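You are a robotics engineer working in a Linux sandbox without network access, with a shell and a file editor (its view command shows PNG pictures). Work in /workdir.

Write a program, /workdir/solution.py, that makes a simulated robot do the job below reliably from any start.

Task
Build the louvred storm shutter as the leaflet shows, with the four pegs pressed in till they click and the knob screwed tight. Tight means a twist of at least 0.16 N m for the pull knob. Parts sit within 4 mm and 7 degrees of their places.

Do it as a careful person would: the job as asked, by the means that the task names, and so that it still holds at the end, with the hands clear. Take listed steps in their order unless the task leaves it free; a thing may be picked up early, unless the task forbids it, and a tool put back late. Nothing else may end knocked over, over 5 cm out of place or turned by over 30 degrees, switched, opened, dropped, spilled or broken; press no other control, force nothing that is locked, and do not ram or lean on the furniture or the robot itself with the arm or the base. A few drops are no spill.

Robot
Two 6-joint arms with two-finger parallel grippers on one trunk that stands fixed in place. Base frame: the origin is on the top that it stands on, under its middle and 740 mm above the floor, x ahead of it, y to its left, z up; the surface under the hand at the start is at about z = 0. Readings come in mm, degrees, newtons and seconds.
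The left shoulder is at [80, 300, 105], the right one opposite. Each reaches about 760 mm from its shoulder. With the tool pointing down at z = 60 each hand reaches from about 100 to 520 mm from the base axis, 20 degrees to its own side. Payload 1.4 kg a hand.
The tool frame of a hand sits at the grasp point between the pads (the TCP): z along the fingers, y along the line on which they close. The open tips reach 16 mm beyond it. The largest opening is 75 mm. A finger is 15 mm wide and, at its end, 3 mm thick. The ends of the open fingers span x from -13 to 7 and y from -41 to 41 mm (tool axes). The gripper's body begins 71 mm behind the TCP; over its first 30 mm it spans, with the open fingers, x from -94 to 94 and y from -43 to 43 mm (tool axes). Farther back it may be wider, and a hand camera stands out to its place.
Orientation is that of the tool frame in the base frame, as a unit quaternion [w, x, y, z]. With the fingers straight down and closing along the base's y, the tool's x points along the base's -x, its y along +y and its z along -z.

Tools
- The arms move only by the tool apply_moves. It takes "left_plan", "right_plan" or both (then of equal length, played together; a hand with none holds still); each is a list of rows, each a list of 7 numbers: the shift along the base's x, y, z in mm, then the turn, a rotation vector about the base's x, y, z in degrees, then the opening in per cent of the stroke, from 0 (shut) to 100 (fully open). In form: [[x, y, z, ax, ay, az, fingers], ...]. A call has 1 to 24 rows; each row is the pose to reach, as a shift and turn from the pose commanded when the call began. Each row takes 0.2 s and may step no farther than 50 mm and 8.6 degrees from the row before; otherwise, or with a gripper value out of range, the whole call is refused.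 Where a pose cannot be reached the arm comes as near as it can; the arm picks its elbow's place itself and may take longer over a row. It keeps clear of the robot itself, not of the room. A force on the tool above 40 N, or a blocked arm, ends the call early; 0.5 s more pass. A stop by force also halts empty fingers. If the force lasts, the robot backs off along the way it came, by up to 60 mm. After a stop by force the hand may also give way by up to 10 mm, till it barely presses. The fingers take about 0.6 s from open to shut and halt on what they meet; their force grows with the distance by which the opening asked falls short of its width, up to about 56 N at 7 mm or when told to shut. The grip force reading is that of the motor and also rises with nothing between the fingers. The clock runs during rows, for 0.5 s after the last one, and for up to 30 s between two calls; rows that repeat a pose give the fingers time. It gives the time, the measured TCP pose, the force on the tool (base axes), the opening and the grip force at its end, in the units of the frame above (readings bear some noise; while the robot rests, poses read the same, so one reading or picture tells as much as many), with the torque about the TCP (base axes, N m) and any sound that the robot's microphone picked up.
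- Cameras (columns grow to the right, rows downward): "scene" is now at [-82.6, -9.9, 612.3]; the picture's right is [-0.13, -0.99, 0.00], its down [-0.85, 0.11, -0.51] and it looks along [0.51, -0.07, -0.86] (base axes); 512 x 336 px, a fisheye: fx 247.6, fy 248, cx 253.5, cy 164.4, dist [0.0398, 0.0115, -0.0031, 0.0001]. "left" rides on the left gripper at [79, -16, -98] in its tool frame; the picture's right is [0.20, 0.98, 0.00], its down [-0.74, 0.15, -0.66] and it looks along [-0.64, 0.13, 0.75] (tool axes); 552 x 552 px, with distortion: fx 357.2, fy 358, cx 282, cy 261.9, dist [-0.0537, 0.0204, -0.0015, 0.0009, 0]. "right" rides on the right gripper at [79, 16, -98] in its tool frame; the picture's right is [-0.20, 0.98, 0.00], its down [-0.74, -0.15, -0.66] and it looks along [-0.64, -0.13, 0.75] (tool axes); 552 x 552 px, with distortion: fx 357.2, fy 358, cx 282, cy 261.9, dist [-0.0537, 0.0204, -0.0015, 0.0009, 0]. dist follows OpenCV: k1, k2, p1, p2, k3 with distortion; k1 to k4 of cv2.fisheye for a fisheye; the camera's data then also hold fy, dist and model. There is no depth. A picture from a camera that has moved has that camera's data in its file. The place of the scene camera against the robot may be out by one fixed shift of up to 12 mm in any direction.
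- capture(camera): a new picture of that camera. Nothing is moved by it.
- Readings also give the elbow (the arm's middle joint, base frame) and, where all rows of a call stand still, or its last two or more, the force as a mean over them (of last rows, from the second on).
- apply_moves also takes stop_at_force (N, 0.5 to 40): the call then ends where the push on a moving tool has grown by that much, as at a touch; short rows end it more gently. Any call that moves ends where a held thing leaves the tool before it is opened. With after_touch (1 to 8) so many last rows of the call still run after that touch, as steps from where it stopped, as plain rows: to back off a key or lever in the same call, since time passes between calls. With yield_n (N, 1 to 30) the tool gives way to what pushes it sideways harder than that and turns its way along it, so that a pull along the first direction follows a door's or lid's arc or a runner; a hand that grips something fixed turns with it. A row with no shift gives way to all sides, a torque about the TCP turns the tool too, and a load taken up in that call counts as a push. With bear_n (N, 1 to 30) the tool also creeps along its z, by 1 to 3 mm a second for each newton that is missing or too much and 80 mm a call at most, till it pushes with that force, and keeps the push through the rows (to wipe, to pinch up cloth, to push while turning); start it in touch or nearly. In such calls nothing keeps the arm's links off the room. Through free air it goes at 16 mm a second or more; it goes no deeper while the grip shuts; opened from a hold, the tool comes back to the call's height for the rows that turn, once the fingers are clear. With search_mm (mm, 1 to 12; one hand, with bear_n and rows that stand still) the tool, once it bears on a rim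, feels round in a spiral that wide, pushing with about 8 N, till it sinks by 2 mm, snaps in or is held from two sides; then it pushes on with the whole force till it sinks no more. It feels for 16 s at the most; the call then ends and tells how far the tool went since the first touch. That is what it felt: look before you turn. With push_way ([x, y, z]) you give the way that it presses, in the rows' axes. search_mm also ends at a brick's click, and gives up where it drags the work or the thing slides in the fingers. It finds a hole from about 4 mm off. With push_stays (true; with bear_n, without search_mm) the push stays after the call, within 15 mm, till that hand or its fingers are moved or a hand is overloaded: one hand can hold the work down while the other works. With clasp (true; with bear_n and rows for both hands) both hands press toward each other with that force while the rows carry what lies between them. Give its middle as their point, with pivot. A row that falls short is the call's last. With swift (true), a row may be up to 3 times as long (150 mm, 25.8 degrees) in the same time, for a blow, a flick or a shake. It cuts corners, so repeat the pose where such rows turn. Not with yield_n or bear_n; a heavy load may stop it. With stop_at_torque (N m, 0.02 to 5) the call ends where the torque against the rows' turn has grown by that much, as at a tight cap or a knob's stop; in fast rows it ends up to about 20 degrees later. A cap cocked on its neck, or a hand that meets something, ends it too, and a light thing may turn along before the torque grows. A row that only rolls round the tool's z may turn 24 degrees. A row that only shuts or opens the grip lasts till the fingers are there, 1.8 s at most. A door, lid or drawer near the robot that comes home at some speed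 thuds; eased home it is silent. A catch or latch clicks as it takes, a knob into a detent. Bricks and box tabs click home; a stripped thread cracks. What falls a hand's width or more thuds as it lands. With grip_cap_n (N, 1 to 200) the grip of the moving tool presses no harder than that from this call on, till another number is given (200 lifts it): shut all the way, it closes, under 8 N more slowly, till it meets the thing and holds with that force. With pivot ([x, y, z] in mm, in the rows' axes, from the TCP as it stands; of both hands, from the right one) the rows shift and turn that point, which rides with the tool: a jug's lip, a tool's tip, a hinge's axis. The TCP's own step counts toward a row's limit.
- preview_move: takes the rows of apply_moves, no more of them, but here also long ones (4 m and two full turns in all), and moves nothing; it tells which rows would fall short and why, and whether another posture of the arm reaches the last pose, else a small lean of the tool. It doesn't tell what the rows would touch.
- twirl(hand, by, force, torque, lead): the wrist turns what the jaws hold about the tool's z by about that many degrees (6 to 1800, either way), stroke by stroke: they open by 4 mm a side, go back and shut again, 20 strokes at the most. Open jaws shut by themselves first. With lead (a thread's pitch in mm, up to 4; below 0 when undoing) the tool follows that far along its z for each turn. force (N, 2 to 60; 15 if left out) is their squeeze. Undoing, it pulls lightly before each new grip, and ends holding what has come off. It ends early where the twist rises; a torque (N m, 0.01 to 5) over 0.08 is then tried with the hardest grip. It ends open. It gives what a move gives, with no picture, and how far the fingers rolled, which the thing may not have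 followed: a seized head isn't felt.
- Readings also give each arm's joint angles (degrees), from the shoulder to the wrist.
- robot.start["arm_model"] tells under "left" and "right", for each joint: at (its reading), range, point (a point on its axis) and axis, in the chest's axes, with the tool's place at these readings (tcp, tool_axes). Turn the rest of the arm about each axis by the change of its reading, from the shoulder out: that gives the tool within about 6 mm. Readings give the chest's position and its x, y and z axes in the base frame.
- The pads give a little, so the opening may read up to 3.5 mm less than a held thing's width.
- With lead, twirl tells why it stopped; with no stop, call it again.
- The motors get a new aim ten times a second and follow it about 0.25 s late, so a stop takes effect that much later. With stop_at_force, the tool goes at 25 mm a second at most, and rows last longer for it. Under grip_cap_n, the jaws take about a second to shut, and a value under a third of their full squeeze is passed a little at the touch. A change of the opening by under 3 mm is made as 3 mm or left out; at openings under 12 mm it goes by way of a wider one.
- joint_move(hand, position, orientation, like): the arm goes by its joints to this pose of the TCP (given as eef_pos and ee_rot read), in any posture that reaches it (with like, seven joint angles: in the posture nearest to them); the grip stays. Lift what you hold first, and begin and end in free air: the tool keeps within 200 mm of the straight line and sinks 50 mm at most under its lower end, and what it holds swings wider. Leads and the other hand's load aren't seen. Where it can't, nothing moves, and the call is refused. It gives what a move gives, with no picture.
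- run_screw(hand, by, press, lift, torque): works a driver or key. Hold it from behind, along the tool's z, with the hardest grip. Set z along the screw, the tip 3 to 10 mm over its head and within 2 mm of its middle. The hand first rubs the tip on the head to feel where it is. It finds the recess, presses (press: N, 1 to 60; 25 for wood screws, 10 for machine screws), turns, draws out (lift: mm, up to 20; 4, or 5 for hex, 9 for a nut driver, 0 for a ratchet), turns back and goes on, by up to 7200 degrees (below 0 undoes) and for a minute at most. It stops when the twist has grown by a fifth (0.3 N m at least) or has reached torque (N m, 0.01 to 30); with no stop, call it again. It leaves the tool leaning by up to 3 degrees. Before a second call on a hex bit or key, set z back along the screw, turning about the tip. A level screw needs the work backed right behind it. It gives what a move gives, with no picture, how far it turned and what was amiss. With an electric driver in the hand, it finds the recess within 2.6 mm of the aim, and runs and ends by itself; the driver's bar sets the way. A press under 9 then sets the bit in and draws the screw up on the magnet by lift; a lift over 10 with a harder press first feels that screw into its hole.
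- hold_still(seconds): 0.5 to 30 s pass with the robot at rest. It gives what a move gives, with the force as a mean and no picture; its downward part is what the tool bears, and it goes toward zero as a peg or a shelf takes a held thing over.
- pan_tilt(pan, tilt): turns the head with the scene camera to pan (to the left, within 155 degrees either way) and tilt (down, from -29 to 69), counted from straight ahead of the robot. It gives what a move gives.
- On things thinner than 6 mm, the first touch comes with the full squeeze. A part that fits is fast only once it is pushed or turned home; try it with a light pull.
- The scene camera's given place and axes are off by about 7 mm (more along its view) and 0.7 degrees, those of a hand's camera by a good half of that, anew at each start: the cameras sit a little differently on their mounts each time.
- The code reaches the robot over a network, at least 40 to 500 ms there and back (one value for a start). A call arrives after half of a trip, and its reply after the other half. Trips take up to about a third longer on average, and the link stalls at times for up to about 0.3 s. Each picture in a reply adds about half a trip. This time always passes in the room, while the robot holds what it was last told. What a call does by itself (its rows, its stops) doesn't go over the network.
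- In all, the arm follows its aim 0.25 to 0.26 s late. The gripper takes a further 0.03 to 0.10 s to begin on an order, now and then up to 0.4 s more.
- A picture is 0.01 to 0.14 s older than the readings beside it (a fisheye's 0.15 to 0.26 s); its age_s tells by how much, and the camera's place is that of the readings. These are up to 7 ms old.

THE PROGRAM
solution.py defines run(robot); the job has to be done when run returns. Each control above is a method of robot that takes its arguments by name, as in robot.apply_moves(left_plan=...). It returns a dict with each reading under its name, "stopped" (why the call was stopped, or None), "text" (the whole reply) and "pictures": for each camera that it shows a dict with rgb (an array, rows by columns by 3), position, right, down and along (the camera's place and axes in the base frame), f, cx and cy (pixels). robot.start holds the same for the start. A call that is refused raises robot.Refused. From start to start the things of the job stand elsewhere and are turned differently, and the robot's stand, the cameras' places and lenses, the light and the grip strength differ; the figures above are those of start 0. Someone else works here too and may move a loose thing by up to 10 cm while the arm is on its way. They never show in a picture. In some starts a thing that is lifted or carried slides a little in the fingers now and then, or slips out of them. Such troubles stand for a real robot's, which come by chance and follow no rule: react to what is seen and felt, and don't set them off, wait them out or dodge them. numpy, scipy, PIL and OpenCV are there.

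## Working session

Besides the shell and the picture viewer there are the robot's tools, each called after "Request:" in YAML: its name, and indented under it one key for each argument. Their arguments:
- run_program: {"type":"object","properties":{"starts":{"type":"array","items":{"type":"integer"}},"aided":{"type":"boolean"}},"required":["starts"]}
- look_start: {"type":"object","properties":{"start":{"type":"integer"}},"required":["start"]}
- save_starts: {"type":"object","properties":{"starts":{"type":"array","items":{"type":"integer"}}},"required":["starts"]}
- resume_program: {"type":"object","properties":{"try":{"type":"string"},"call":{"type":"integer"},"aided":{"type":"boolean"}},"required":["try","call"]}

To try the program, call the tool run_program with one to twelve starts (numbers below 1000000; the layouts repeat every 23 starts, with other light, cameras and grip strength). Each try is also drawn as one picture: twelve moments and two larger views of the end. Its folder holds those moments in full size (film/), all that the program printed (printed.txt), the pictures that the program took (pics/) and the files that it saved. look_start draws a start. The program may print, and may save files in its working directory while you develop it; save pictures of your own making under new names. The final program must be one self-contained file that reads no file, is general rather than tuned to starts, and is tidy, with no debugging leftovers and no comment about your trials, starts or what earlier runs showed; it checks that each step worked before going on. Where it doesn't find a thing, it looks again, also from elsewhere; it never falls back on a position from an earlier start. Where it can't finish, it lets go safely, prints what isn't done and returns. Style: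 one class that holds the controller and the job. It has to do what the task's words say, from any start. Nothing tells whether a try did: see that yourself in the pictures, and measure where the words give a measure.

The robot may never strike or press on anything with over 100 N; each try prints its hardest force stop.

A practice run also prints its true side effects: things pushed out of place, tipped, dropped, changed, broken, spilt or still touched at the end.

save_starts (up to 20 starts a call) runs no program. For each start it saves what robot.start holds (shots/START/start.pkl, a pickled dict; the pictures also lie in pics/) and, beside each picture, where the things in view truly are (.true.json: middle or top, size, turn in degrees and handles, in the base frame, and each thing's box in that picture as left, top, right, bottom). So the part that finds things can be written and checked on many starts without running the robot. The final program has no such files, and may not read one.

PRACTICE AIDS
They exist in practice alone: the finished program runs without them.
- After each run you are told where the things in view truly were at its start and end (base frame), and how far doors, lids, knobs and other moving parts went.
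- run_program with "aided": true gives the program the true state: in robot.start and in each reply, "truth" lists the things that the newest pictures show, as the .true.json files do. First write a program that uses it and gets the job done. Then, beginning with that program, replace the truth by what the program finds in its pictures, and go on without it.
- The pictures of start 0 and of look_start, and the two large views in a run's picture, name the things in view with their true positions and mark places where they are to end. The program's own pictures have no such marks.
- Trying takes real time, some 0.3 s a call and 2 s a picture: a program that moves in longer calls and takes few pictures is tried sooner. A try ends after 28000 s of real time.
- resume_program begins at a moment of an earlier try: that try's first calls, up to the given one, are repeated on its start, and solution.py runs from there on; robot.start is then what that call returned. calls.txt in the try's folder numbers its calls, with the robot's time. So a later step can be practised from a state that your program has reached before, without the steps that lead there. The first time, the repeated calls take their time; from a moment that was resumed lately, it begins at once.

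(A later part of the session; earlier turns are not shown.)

```bash
cd /workdir; ls -la; ls runs | tail -20; wc -l solution.py dev/p*.py
```

```text
total 208
drwxr-xr-x   9 agent agent   4096 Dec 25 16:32 .
drwxr-xr-x  22 root  root    4096 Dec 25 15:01 ..
drwxr-xr-x   4 agent agent   4096 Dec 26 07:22 dev
drwxr-xr-x   2 agent agent   4096 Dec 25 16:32 dev_old1
drwxr-xr-x   2 agent agent   4096 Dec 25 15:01 pics
drwxr-xr-x 223 agent agent  12288 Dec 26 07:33 runs
drwxr-xr-x  25 agent agent   4096 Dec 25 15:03 shots
-rw-r--r--   1 agent agent 165781 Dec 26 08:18 solution.py
drwxr-xr-x   3 agent agent   4096 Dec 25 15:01 start0
drwxr-xr-x   2 agent agent   4096 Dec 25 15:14 v
059_start162
059_start163
059_start164
059_start165
059_start166
059_start173
060_start164
061_start164
062_start167
062_start168
062_start169
062_start170
062_start171
062_start172
062_start174
062_start175
062_start176
062_start177
062_start178
062_start187
  2433 solution.py
   208 dev/p1_geom.py
   257 dev/p2_old.py
   281 dev/p2_vision.py
     6 dev/p2c.py
   151 dev/p3_things.py
   203 dev/p4_arm.py
   300 dev/p5_motion.py
   441 dev/p6_seeing.py
   296 dev/p7_job.py
   414 dev/p8_build.py
    12 dev/ps.py
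  5002 total
```

Request:
resume_program:
  try: "062_start169"
  call: 623

```text
start 169: the program ran to its end; ended at 1443 s after 269 calls; force stops 0; side effects: none; picture: runs/063_start169/film.png
truly, at the start (base frame, mm): louvre slat middle [324.0, 557.0, 29.0], turned -88.0 degrees; louvre slat middle [325.0, 526.0, 29.0], turned -88.0 degrees; louvre slat middle [327.0, 495.0, 29.0], turned -88.0 degrees; louvre slat middle [328.0, 464.0, 29.0], turned -88.0 degrees; louvre slat middle [329.0, 433.0, 29.0], turned -88.0 degrees; louvre slat middle [330.0, 402.0, 29.0], turned -88.0 degrees; louvre slat middle [331.0, 371.0, 29.0], turned -88.0 degrees; cover strip middle [210.0, -72.0, 10.0], turned -5.0 degrees; cover strip middle [306.0, -161.0, 20.0], turned 3.0 degrees; shutter peg middle [508.0, -308.0, 8.0], turned -34.0 degrees; shutter peg middle [340.0, -269.0, 8.0], turned -99.0 degrees; shutter peg middle [186.0, -317.0, 8.0], turned -145.0 degrees; shutter peg middle [484.0, -115.0, 8.0], turned 77.0 degrees; pull knob middle [545.0, -146.0, 14.0], turned -29.0 degrees; peg block middle [271.0, -239.0, 11.0], turned -86.0 degrees; slat holder middle [328.0, 464.0, 11.0], turned -88.0 degrees
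truly, at the end (base frame, mm): louvre slat middle [313.0, 38.0, 23.0], turned -90.0 degrees; louvre slat middle [312.0, 72.0, 23.0], turned -90.0 degrees; louvre slat middle [311.0, 106.0, 23.0], turned -90.0 degrees; louvre slat middle [312.0, 140.0, 23.0], turned -90.0 degrees; louvre slat middle [312.0, 174.0, 23.0], turned -90.0 degrees; louvre slat middle [312.0, 208.0, 23.0], turned -90.0 degrees; louvre slat middle [312.0, 242.0, 23.0], turned -90.0 degrees; cover strip middle [224.0, 140.0, 48.0], turned -89.0 degrees; cover strip middle [402.0, 140.0, 48.0], turned 90.0 degrees; shutter peg middle [401.0, 276.0, 48.0], turned -150.0 degrees; shutter peg middle [223.0, 276.0, 48.0], turned -151.0 degrees; shutter peg middle [186.0, -317.0, 8.0], turned -145.0 degrees; pull knob middle [545.0, -146.0, 14.0], turned -29.0 degrees; shutter frame middle [312.0, 140.0, 30.0], turned -90.0 degrees; peg block middle [271.0, -236.0, 11.0], turned -85.0 degrees; slat holder middle [328.0, 465.0, 11.0], turned -88.0 degrees
peg 3 t1138 call623
END t 1442.5
```

```bash
cd /workdir/dev; cat ../runs/063_start169/log.txt | cut -c1-220 | head -120; cat ../runs/063_start169/printed.txt | tail -10
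```

```text
peg 3 t1138 call623
   #130 l frame ok n256 0.77/0.6 x2 d [ 0.3 -0.2  0.3 -0.  -0.   0. ] 0.3s
   #130 l cover strip ok n109 0.98/1.0 x1 d [-0.1 -0.4  0.   0.  -0.  -0.1] 0.0s
  offset [ 2.66  0.62 -0.  ]
   #132 r frame NO n0 0.00/0.0 x2 d [0. 0. 0. 0. 0. 0.] 0.0s
   #132 r peg block ok n160 1.00/1.0 x1 d [ 0.4  0.4  0.1 -0.   0.  -0.2] 0.0s
   #133 r frame NO n0 0.00/0.0 x1 d [0. 0. 0. 0. 0. 0.] 0.0s
   #133 r rest ok n189 0.61/0.8 x7 d [ 0.2  1.8 -0.3 -0.  -0.1 -0.6] 0.3s
  survey [('?', [441.0, 206.0]), ('frame', [315.0, 140.0]), ('knob', [548.0, -146.0]), ('cover strip', [405.0, 140.0]), ('peg', [405.0, 3.0]), ('cover strip', [228.0, 140.0]), ('peg', [404.0, 276.0]), ('peg block', [273.
  look_at [ 420. -200.   10.] None
   #134 r frame ok n75 0.93/1.0 x1 d [-1.5 -0.2 -0.9 -0.1  0.2  0. ] 0.1s
  forget knob [ 548. -146.   14.]
   #134 r knob ok n98 0.96/0.9 x1 d [-2.4 -1.1 -0.3 -0.6  0.  -0. ] 0.0s
  look_at [ 420. -400.   10.] None
   #135 r frame NO n0 0.00/0.0 x1 d [0. 0. 0. 0. 0. 0.] 0.1s
  look_at [ 610. -400.   10.] None
   #136 r frame NO n0 0.00/0.0 x1 d [0. 0. 0. 0. 0. 0.] 0.0s
  look_at [420.   0.  10.] None
  look_at [ 610. -200.   10.] None
   #137 r frame NO n0 0.00/0.0 x2 d [0. 0. 0. 0. 0. 0.] 0.0s
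   #137 r knob ok n56 1.00/1.0 x1 d [-2.2 -0.1 -0.4 -0.3  0.2 -0.1] 0.0s
   #137 r peg ok n38 0.84/0.8 x2 d [-3.1  3.6 -0.   3.2 -2.1 -2.6] 0.0s
   balks r [0 1 1 1 1 1] [ 83.  37.  82.   5. 122.  20.]
   balks r [0 1 1 1 1 1] [ 82.  39.  75.  15. 120.  22.]
   balks l [0 0 1 0 0 1] [ 78. -15. 148.  72. 125. -47.]
  plan @[ 355. -273.]>R30>@[ 474. -310.]>R1>@[225. 276.] t1214 1.2s
   #138 r peg ok n45 0.80/0.8 x3 d [-0.9  1.4 -0.1 -0.7 -0.1 -1.3] 0.1s
   #139 r peg ok n42 0.84/0.9 x1 d [-0.4  0.4 -0.1  0.1 -0.  -0.2] 0.0s
   #140 r peg* ok n61 0.85/0.9 x1 d [-0.1 -1.4 -0.8  0.1 -0.  -0. ] 0.1s
   balks r [0 1 1 1 1 1] [ 82.  39.  75.  15. 120.  22.]
   balks r [0 1 1 1 1 1] [ 83.  37.  82.   5. 122.  20.]
   balks l [0 0 0 0 0 1] [ 76. -20. 148.  72. 123. -52.]
   balks l [0 0 1 0 0 1] [ 78. -15. 148.  72. 125. -47.]
  plan @[ 353. -274.]>Rh>@[ 412. -270.]>R0>@[225. 276.] t1239 1.4s
   #141 r peg* ok n60 0.85/0.9 x1 d [ 0.9  0.2 -0.5  0.1  0.1 -0. ] 0.0s
   #142 r peg NO n0 0.00/0.0 x7 d [0. 0. 0. 0. 0. 0.] 0.2s
  look_at [ 412. -269.    8.] peg
   #143 r frame NO n0 0.00/0.0 x1 d [0. 0. 0. 0. 0. 0.] 0.0s
  forget peg [ 412. -269.    8.]
   #143 r peg ok n74 0.81/0.9 x1 d [-0.2 -1.  -0.1 -1.6 -2.1  3.5] 0.0s
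   balks r [0 1 1 1 1 1] [ 83.  37.  82.   5. 122.  20.]
   balks r [0 1 1 1 1 1] [ 82.  39.  75.  15. 120.  22.]
  plan @[ 456. -265.]>R0>@[225. 276.] t1276 0.2s
   #144 r peg ok n71 0.83/0.8 x1 d [-0.7 -0.8 -0.3  0.2 -6.5  0.9] 0.1s
   #145 r peg ok n70 0.83/0.9 x1 d [-0.1  0.3 -0.1  0.  -0.  -0.1] 0.0s
   #146 r peg* ok n53 0.85/0.9 x1 d [ 0.1  0.3  1.2 -0.2 -0.   0. ] 0.1s
   balks r [0 1 1 1 1 1] [ 83.  37.  82.   5. 122.  20.]
   balks r [0 1 1 1 1 1] [ 84.  39.  78.  10. 127.  24.]
   balks r [0 1 1 1 1 1] [ 85.  41.  74.  15. 131.  29.]
  plan @[ 452. -251.]>Rh>@[225. 276.] t1303 0.3s
   balks r [0 1 1 1 1 1] [ 83.  37.  82.   5. 122.  20.]
   balks r [0 1 1 1 1 1] [ 84.  39.  78.  10. 127.  24.]
   balks r [0 1 1 1 1 1] [ 85.  41.  74.  15. 131.  29.]
   #147 r peg* ok n50 0.82/0.9 x1 d [ 0.1  0.2 -0.6  0.4 -0.1 -0. ] 0.0s
   #147 r frame ok n120 0.92/0.7 x1 d [ 0.5  0.2  0.9  0.2  0.  -0.1] 0.1s
  miss 13.0 [  5.65   0.5  -11.61   0.01  -0.23  -0.78]
   #148 r peg* ok n46 0.74/0.9 x4 d [ 0.1  0.3 -0.1  0.3 -0.1 -0. ] 0.1s
   #148 r frame ok n101 0.69/0.1 x3 d [ 0.1  0.3  0.6  0.1  0.  -0. ] 0.2s
  miss 3.0 [-0.24  1.09  2.71 -0.17 -0.27 -0.19]
   #149 r frame ok n124 0.91/0.7 x1 d [ 0.2 -0.4 -0.3 -0.1  0.  -0.1] 0.0s
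   #149 r cover strip ok n80 1.00/1.0 x1 d [ 0.4 -0.4  0.2 -0.  -0.1  0.1] 0.0s
  offset [ 2.88  0.41 -0.  ]
   #150 r peg* ok n47 0.76/0.9 x4 d [ 0.2  0.3 -0.1  0.3 -0.1 -0. ] 0.1s
   #150 r frame ok n122 0.90/0.7 x1 d [ 0.  -0.1 -0.1 -0.   0.  -0. ] 0.0s
  miss 13.6 [  2.76  -0.85 -13.24  -0.44   0.13   0.01]
   #151 r peg* ok n47 0.76/0.8 x4 d [-0.  -0.1  1.   0.4 -0.   0. ] 0.1s
   #151 r frame ok n124 0.78/0.5 x3 d [ 0.5  0.2  0.9  0.1 -0.  -0.1] 0.3s
  miss 1.6 [ 0.43  0.53  1.37 -0.21 -0.1   0.07]
  lowered [ 0.45 -0.23 -1.04 -0.39  0.13 -0.18]
  lowered [-0.22  1.74  4.31  0.77 -0.16 -0.04]
   #152 r peg* ok n26 0.74/0.8 x4 d [-0.  -0.1  0.1  0.2 -0.   0. ] 0.1s
   #152 r frame ok n85 0.62/0.5 x3 d [-0.  -0.   0.1  0.   0.   0. ] 0.3s
  in hole 8.0 [-0.22  1.64 12.27  0.97 -0.22 -0.03]
  lowered [ 0.37 -0.01  2.09  0.27 -0.18 -0.16]
   #153 r peg* NO n20 0.65/0.7 x4 d [ 0.   0.1 -0.   0.2 -0.  -0. ] 0.1s
   #153 r peg* NO n21 0.68/0.7 x15 d [ 0.2  0.6  0.2  2.7 -1.2 -0.8] 0.4s
   #153 r peg* ok n20 0.65/0.7 x4 d [ 0.   0.1 -0.   0.2 -0.  -0. ] 0.1s
   #153 r frame NO n65 0.51/0.4 x3 d [-0.2  0.2  0.2  0.  -0.   0. ] 0.2s
  in hole 8.0 [ 0.99  2.27 10.07  0.42 -0.23 -0.16]
   #154 r frame ok n132 0.80/0.6 x1 d [-0.3  1.   1.2  0.2 -0.1  0.1] 0.1s
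   #154 r peg ok n51 0.93/0.9 x3 d [ 0.8  1.2 -0.5 -1.1  0.5  0.2] 0.1s
  seated [ 0.76  1.11  9.48 -1.09  0.48  0.  ]
   balks l [0 0 0 0 0 1] [ 10. -29. 136.  61.  86. -19.]
  press with left 2.458655443506225 2.458655443506225 0.0 [  9.37 -15.66 128.95  63.96  88.97  -4.9 ]
   #155 l frame ok n177 0.71/0.6 x2 d [-0.5 -0.6  0.2 -0.1  0.   0. ] 0.3s
   #155 l cover strip ok n103 1.00/1.0 x1 d [-0.1 -0.3  0.2 -0.  -0.1  0.5] 0.0s
  offset [-1.13 -0.23 -0.  ]
   #156 l frame ok n182 0.75/0.7 x1 d [-0.1 -0.   0.1 -0.  -0.  -0. ] 0.1s
   #156 l peg ok n40 0.80/0.8 x2 d [-0.6 -0.7 -0.6 -0.1 -0.4  0.1] 0.1s
  proud 8.942694981836283 [   0.18    0.44    8.94   -0.91   -0.98 -104.72]
  width 14.1
  press 4 [ 0.49 -0.21  7.25 -0.22 -0.16  0.45] [0.4, 0.5, 6.4]
  press 7 [ 0.41 -0.45  4.04 -0.04  0.31  0.25] [-0.1, 0.3, 8.6]
  press 10 [ 0.54 -0.48  2.23 -0.06  0.22  0.25] [1.4, 0.0, 13.1]
   TEXT 1435.8 ['heard: snap']
  press 13 [ 0.68 -0.5  -2.03 -0.11 -0.07  0.25] [0.0, 0.3, 13.3]
  press 16 [ 0.68  0.37 -2.7  -0.11  0.03  0.45] [0.6, 0.0, 21.0]
   #157 l frame ok n180 0.76/0.7 x2 d [-0.7  0.3 -0.3  0.   0.1  0. ] 0.3s
   #157 l peg ok n27 0.63/0.8 x5 d [-0.1 -0.2 -0.7  0.   0.  -0. ] 0.1s
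  seated [-0.09 -0.24 -0.69  0.03  0.02 -0.  ]
END t 1442.5
peg 3 t1138 call623
END t 1442.5
```

View /workdir/runs/063_start169/film.png

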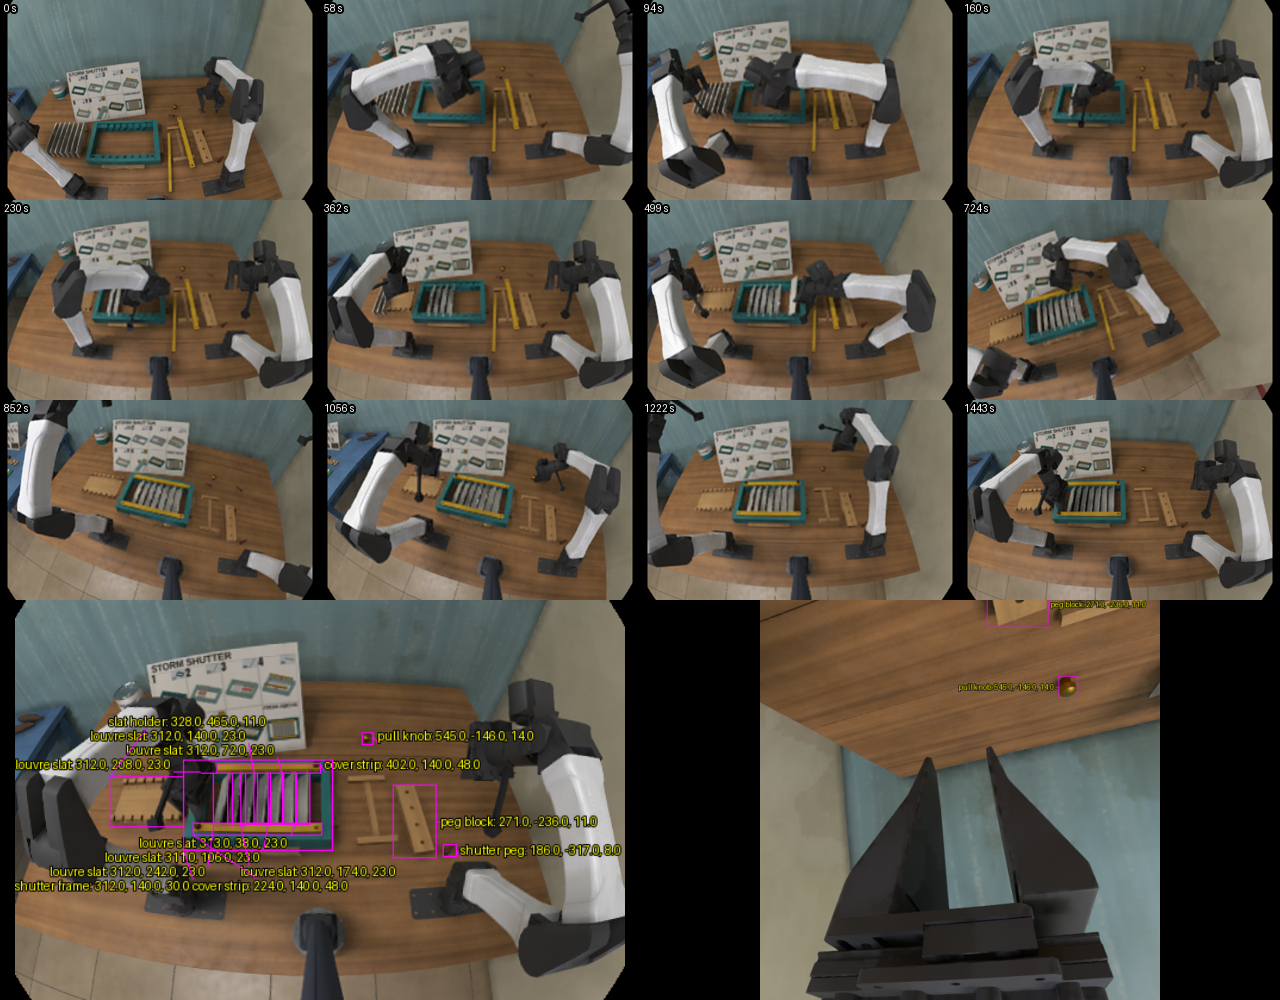

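```bash
cd /workdir/dev; grep -n "survey" ../runs/063_start169/log.txt; cat x20.py; cat p7_job.py
```

```text
9:  survey [('?', [441.0, 206.0]), ('frame', [315.0, 140.0]), ('knob', [548.0, -146.0]), ('cover strip', [405.0, 140.0]), ('peg', [405.0, 3.0]), ('cover strip', [228.0, 140.0]), ('peg', [404.0, 276.0]), ('peg block', [273.0, -241.0]), ('rest', [304.0, -134.0])]
class Dev(Dev):
    def build(s):
        for seat in s.seats:
            if not seat.done: s.persist(s.fill, seat, tries=5); break

    # ------------------------------------------------------------ planning how a part gets to its seat

    def tools_at(self, place, grasp):
        """The tool poses for a grasp at a place; a round part is only ever held with level jaws."""
        if not place.kind.round:
            return place.poses @ grasp.pose
        tools = combined(place.poses, fan(Z, [0] if grasp in place.kind.grasps else [0, -5, 5]), grasp.pose)
        return tools[np.abs(tools[:, 2, 1]) < 0.13]

    def best_tool(self, arm, room, place, grasp):
        """The easiest tool pose for a grasp at a place: (effort, pose)."""
        tools, best = self.tools_at(place, grasp), (math.inf, None)
        awkward = self.ease(arm, tools)
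        for n in np.argsort(awkward):
            if awkward[n] >= best[0]:
                break
            T = tools[n]
            if isinstance(place, Seat):
                effort = self.effort(arm, room, T, [place.away(T)], grasp.width + 6)
            else:
                effort = self.effort(arm, room, T, [place.away(T), -55 * T[:3, 2]], grasp.opening)
            best = min(best, (effort, T), key=lambda option: option[0])
        return best

    def tool_for(self, arm, part, place, grasp):
        T = self.best_tool(arm, self.room(arm, [part]), place, grasp)[1]
        if T is None:
            raise Setback(f"the {arm.hand} hand has no room at the {part.shape.name}")
        return T

    def free_places(self, part, count, drop=1):
        """Places picked at random where the part can be let go just over the bench, well apart from everything."""
        kind, places = part.shape, []
        room = Room(None, [thing for thing in self.things if thing is not part])
        outline = kind.points[::1 + len(kind.points) // 40]
        turned = kind is STRIP or kind is KNOB and part.pose[2, 2] < -0.5
        for _ in range(15 * count):
            row, column = self.random.integers([100, 0], [330, MAP.shape[1]])
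            rest = kind.rests[self.random.integers(2) if turned else 0]
            pose = shift(MAP[row, column] + drop * Z) @ turn(Z * self.random.uniform(0, 360)) @ rest
            reach = min(length(pose[:3, 3] - arm_base(hand)) for hand in HANDS)
            if (250 < reach < 480 and length(pose[:3, 3]) > 200 and apply(pose, outline)[:, 0].max() < 620
                    and self.bench[row, np.clip(column + np.array([-90, 90]), 0, MAP.shape[1] - 1)].all()
                    and room.distances(apply(pose, outline)).min() > 35):
                places.append(Place(kind, pose))
                if len(places) == count:
                    break
        return places

    def meeting(self, kind, giver, given, taker, taken):
        """How one hand can offer its part to the other: (effort, the giver's tool pose, the taker's grasp)."""
        random, options = np.random.default_rng(1), []
        offers = random_turns(3000, random)
        offers[:, :3, 3] = random.uniform([200, -130, 140], [400, 130, 220], (3000, 3))
        slack = np.minimum(*(joint_room(giver.joints(offers @ shift(-back * Z), rough=True)) for back in (0, 50)))
        offers, slack = offers[slack > 10], slack[slack > 10]
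        fingers = tool_balls(giver.hand, given.opening, given.pose)
        for pose in kind.turns @ taken.pose:
            if between(fingers, tool_balls(taker.hand, taken.opening + 6, pose)) > 22:
                tools = offers @ inverse(given.pose) @ pose
                both = np.minimum.reduce([slack] + [joint_room(taker.joints(tools @ shift(-back * Z), rough=True))
                                                    for back in (0, 60)])
                options += [(20 / both[n], offers[n], tools[n], pose) for n in np.flatnonzero(both > 10)]
        rooms = [self.room(arm, self.loose(kind)) for arm in (giver, taker)]
        for effort, offer, tool, pose in sorted(options, key=lambda option: option[0])[:40]:
            giving, taking = giver.joints(offer, rough=True), taker.joints(tool, rough=True)
            if (rooms[0].clearance(giving, given.width, (kind, inverse(given.pose))) > 35
                    and rooms[1].clearance(taking, taken.opening) > 35
                    and between(giver.balls(giving, given.opening), taker.balls(taking, taken.opening + 6)) > 20):
                return effort, offer, Grasp(pose, taken.width, taken.cost, taken.final)
        return math.inf, None, None

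    def plan(self, part, seat, relays, drop):
        """The cheapest chain of holds (arm, grasp) and places from where the part is to its seat: (cost, chain)."""
        kind = part.shape
        holder = next((arm for arm in self.arms if arm.load is part), None)
        places = [Place(kind, part.pose), seat, *self.free_places(part, relays, drop)]
        holds = [(holder, Grasp(inverse(holder.hold), holder.grasp.width, 0, holder.grasp.final))] if holder else []
        holds += itertools.product(self.arms, kind.grasps)
        nodes, rooms = places + holds, {arm: self.room(arm, [part]) for arm in self.arms}
        poses, spots = np.array([place.poses for place in places]), np.array([place.pose[:3, 3] for place in places])
        detours = (cdist(spots, spots[:2]).sum(1) - length(spots[1] - spots[0])) / 500
        costs = np.full((len(nodes), len(nodes)), np.inf)
        for n, (arm, grasp) in enumerate(holds, len(places)):
            tools = poses @ grasp.pose
            usable = (tools[..., 2, 2] < 0) & ((np.abs(tools[..., 2, 1]) < 0.13) | (not kind.round))
            awkward = np.full(usable.shape, np.inf)
            awkward[usable] = self.ease(arm, tools[usable])
            costs[:len(places), n] = awkward.min(1) + grasp.cost
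            costs[n, :len(places)] = awkward.min(1) + detours + 3
            costs[n, 1] = awkward[1].min() if grasp.final else np.inf
            for m, (taker, taken) in enumerate(holds, len(places)):
                if taker is not arm and not kind.round:
                    costs[n, m] = 5 + taken.cost + 6 * (kind is STRIP and taken.final)
        if holder:
            costs[0], costs[:, len(places)] = np.inf, np.inf
            costs[0, len(places)] = 0.01

        def checked_cost(a, b):
            if min(a, b) >= len(places):
                return costs[a, b] + self.meeting(kind, *nodes[a], *nodes[b])[0]
            if a == 0 and holder:
                return costs[a, b]
            place, (arm, grasp) = nodes[min(a, b)], nodes[max(a, b)]
            effort = self.best_tool(arm, rooms[arm], place, grasp)[0]
            return effort + (grasp.cost if a < b else 0 if place is seat else detours[b] + 3)

        path = cheapest_path(costs, checked_cost, 500)
        if path is None:
            return math.inf, []
        return sum(costs[edge] for edge in zip(path, path[1:])), [nodes[n] for n in path]

    def best_plan(self, parts, seat):
        """The part that gets to the seat most easily, and its chain; places on the bench are tried if need be."""
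        options = []
        for relays, drop in ((0, 1), (120, 1), (400, 1), (400, 8), (400, 15)):
            options += [(*self.plan(part, seat, relays, drop), part) for part in parts]
            cost, chain, part = min(options, key=lambda option: option[0])
            if cost < (math.inf if relays else 12 if seat.kind is SLAT else 7):
                return part, chain
        for part in parts:
            part.sure = False
        if seat.kind.round and parts[0] in self.loose(seat.kind):
            self.nudge(parts[self.random.integers(len(parts))])
        if len(self.all_of(seat.kind)) < seat.kind.count:
            self.lost.add(seat.kind)
        raise Setback(f"no hand can bring a {seat.kind.name} to its seat")

    # ------------------------------------------------------------ taking, passing on and putting down

    def close_on(self, arm, part, grasp):
        """Shuts the fingers on the part, which comes to lie square between the pads."""
        self.grip(arm, 0)
        if not grasp.width - 4.5 < arm.width < grasp.width + 3:
            print('  closed to', arm.width)
            self.grip(arm, grasp.opening)
            part.sure = False
            raise Setback(f"the {arm.hand} hand missed the {part.shape.name}")
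        hold = inverse(arm.pose()) @ part.pose
        hold = max(hold @ part.shape.turns, key=lambda T: np.trace(T[:3, :3] @ grasp.pose[:3, :3]))
        across = hold[:3, :3] @ grasp.pose[:3, 1].round()
        if arm.width < np.ptp(part.shape.corners @ grasp.pose[:3, 1].round()) + 0.8:
            hold = shift(PAD) @ turn(np.degrees(cross(across, Y))) @ shift(-PAD) @ hold
        hold[1, 3] = inverse(grasp.pose)[1, 3]
        arm.load, arm.hold, arm.grasp = part, hold, grasp
        arm.carry()

    def let_go(self, arm, opening):
        arm.load = None
        self.grip(arm, opening)

    def reach_for(self, arm, part, T, together=False):
        """Brings the open fingers round the part; their pose T follows it as it is seen from ever nearer."""
        self.travel(arm, arm.joints(T @ shift(-60 * Z)), together)
        for mm, standoff, pace in ((3, 25, 0.6), (1, 0, 0.3)):
            before, picture = part.pose, self.photograph(arm)
            seen = self.measure(arm, picture, part, part.doubt(mm), 0.7 if together else 0.55)
            if seen and standoff and self.fussy and part.shape is STRIP and seen.ends < 0.35 and seen.amiss > 12:
                seen = None
            if together and not part.sure:
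                raise Setback(f"neither hand's camera makes out the {part.shape.name}")
            if not (seen or together or part.shape.round and not standoff):
                if not self.spot_again(arm, picture, part):
                    arm.barred.append(arm.joints(T))
                raise Setback(f"the {part.shape.name} is not where it was")
            step = gap(before, part.pose) * ([1, 1, 1, 0, 0, 1] if part.shape.round else 1)
            T = nudged(before, step) @ inverse(before) @ T
            self.glide(arm, T @ shift(-standoff * Z), pace)
        if length(gap(arm.pose(), T)[:3]) < 12:
            self.settle(arm, T, 1.0)
        if length(gap(arm.pose(), T)[:3]) > 5:
            arm.barred.append(arm.q)
            part.sure = False
            raise Setback(f"something is in the way of the {arm.hand} hand")

    def pick(self, arm, part, grasp):
        place = Place(part.shape, part.pose)
        part.pose, arm.opening = place.pose, grasp.opening
        self.haunts.append((part.shape, part.pose[:3, 3]))
        if part.shape.round and sum(length(spot - part.pose[:3, 3]) < 15 for _, spot in self.haunts) % 4 == 0:
            self.nudge(part)
            raise Setback(f"the {part.shape.name} cannot be taken where it lies")
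        self.reach_for(arm, part, self.tool_for(arm, part, place, grasp))
        self.close_on(arm, part, grasp)
        self.rise(arm, place.away(arm.pose()))
        self.see_load(arm, self.photograph(arm))

    def put_down(self, arm, place):
        part, grasp = arm.load, Grasp(inverse(arm.hold), arm.grasp.width)
        T = self.tool_for(arm, part, place, grasp)
        goal = T @ arm.hold
        self.travel(arm, arm.joints(shift(0.7 * place.away(T)) @ T))
        self.see_load(arm, self.photograph(arm))
        T = goal @ inverse(arm.hold)
        T[2, 3] -= min(apply(T, TIP_CORNERS)[:, 2].min(), 0) + 1
        self.glide(arm, T, 0.25, free=False)
        self.let_go(arm, grasp.opening)
        part.pose, part.sure = shift(-Z * part.lowest()) @ part.pose, False
        self.glide(arm, arm.pose() @ shift(-55 * Z), 0.5)
        self.measure(arm, self.photograph(arm), part, part.doubt(3), 0.7)
        part.ground()

    def set_aside(self, arm):
        """Lets go of the load just over a free spot of the bench, as near to lying as the hand can hold it."""
        part, room, poses = arm.load, self.room(arm), random_turns(6000, self.random)
        poses[:, :3, 3] = self.random.choice([place.pose[:3, 3] for place in self.free_places(part, 60)], len(poses))
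        poses[:, 2, 3] = 4 - (poses[:, 2, :3] @ part.shape.corners.T).min(1)
        tools = poses @ inverse(arm.hold)
        for T in tools[np.argsort(poses[:, 2, 3] + self.ease(arm, tools))[:200]]:
            if (self.effort(arm, room, T, [60 * Z], arm.grasp.opening) < 5
                    and room.clearance(arm.joints(T), arm.width, arm.cargo()) > 2):
                self.travel(arm, arm.joints(shift(60 * Z) @ T))
                self.glide(arm, T, free=False)
                self.let_go(arm, arm.grasp.opening)
                self.lose(part)
                self.rise(arm, 60 * Z)
                return
        raise Setback(f"the {arm.hand} hand finds no place for the {part.shape.name}")

    def nudge(self, part):
        """Pushes a small part that no hand can take a little way, with shut fingertips, to where there is more room."""
        spot, options = part.pose[:3, 3] * [1, 1, 0], []
        tips = combined(fan(Z, range(0, 360, 30)), fan(Y, (0, -15, -30, -45)), DOWN, fan(Z, range(0, 360, 45)),
                        shift(-15 * Z))
        tips[:, 2, 3] = 2 - (tips[:, 2, :3] @ TIP_CORNERS.T).min(1)
        for arm, way in itertools.product(self.arms, fan(Z, range(0, 360, 30))[:, :3, 0]):
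            behind = 12 + np.argmax(Room(None, [part]).distances(spot + 6 * Z - np.outer(range(12, 70), way)) > 11)
            space = self.room(arm, [part]).distances(spot + 10 * Z + np.outer([30, 60, 90], way)).min()
            tools = shift(spot - behind * way) @ tips
            gain = way @ unit(np.clip(spot, [330, -450, 0], [331, 450, 0]) - spot + 0.1)
            costs = self.ease(arm, tools) - 2 * np.abs(tools[:, :3, 1] @ way) + 150 / max(space, 1) - 4 * gain
            options += [(costs[n], arm, tools[n], (behind + 45) * way) for n in np.argsort(costs)[:60]
                        if costs[n] < 20 and gain > -0.2]
        for _, arm, T, push in sorted(options, key=lambda option: option[0]):
            if (self.effort(arm, self.room(arm), T, [50 * Z], 0) < 15
                    and self.effort(arm, self.room(arm, [part]), shift(push) @ T, [50 * Z, -push / 2], 0) < 15):
                arm.opening = 30
                self.travel(arm, arm.joints(shift(50 * Z) @ T))
                self.measure(arm, self.photograph(arm), part, part.doubt(3))
                arm.opening, T = 0, shift(part.pose[:3, 3] * [1, 1, 0] - spot) @ T
                for goal in (shift(25 * Z) @ T, T, shift(push) @ T, shift(push + 50 * Z) @ T):
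                    self.glide(arm, goal, 0.15, free=False)
                part.pose = shift(45 * unit(push)) @ part.pose
                self.lose(part)
                return

    def hand_over(self, giver, taken):
        taker, part = self.other(giver), giver.load
        given = Grasp(inverse(giver.hold), giver.grasp.width)
        _, offer, taken = self.meeting(part.shape, giver, given, taker, taken)
        if offer is None:
            raise Setback("the hands cannot meet")
        self.travel(giver, giver.joints(offer))
        self.grip(giver, 0)
        part.sure = self.see_load(giver, self.photograph(giver)) or not self.fussy
        taker.opening = taken.opening + 6
        self.reach_for(taker, part, part.pose @ taken.pose, together=True)
        self.close_on(taker, part, taken)
        self.let_go(giver, given.opening + 2)
        self.glide(giver, giver.pose() @ shift(-50 * Z), 0.6)
        self.see_load(taker, self.photograph(taker))

    def candidates(self, kind):
        """Loose parts of a kind that a hand's camera has seen closely; it looks for one if there is none."""
        for look in range(kind.count + 7):
            if kind is SLAT and not self.slots:
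                racks = self.all_of(RACK)
                self.look_at(racks[0].pose[:3, 3] + 40 * Z, 280, racks[0]) if racks else self.survey()
                continue
            parts = [part for part in self.loose(kind) if self.on_frame(part.pose[:3, 3])] or self.loose(kind)
            parts = sorted(parts, key=lambda part: (part.lowest() > 3, part.pose[1, 3]))[:1 if kind is SLAT else None]
            unsure = [part for part in parts if not part.sure or part.shaky and self.attempt % 5 and look < 4]
            if not parts or kind in self.lost:
                self.lost.discard(kind)
                self.seek(kind)
            elif unsure:
                self.confirm(unsure[0])
            else:
                return parts
        raise Setback(f"no {kind.name} is to be made out")

    def fetch(self, seat):
        """Gets a part for the seat into a hand that can put it there: (arm, the part's pose on letting go)."""
        for _ in range(8):
            holder = next((arm for arm in self.arms if arm.load), None)
            part, chain = self.best_plan([holder.load] if holder else self.candidates(seat.kind), seat)
            if not holder:
                self.pick(chain[1][0], part, chain[1][1])
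            elif chain[2] is seat:
                return holder, self.tool_for(holder, part, seat, chain[1][1]) @ holder.hold
            elif isinstance(chain[2], Place):
                self.put_down(holder, chain[2])
            else:
                self.hand_over(holder, chain[2][1])
        raise Setback(f"the {seat.kind.name} does not come to hand as it should")
```

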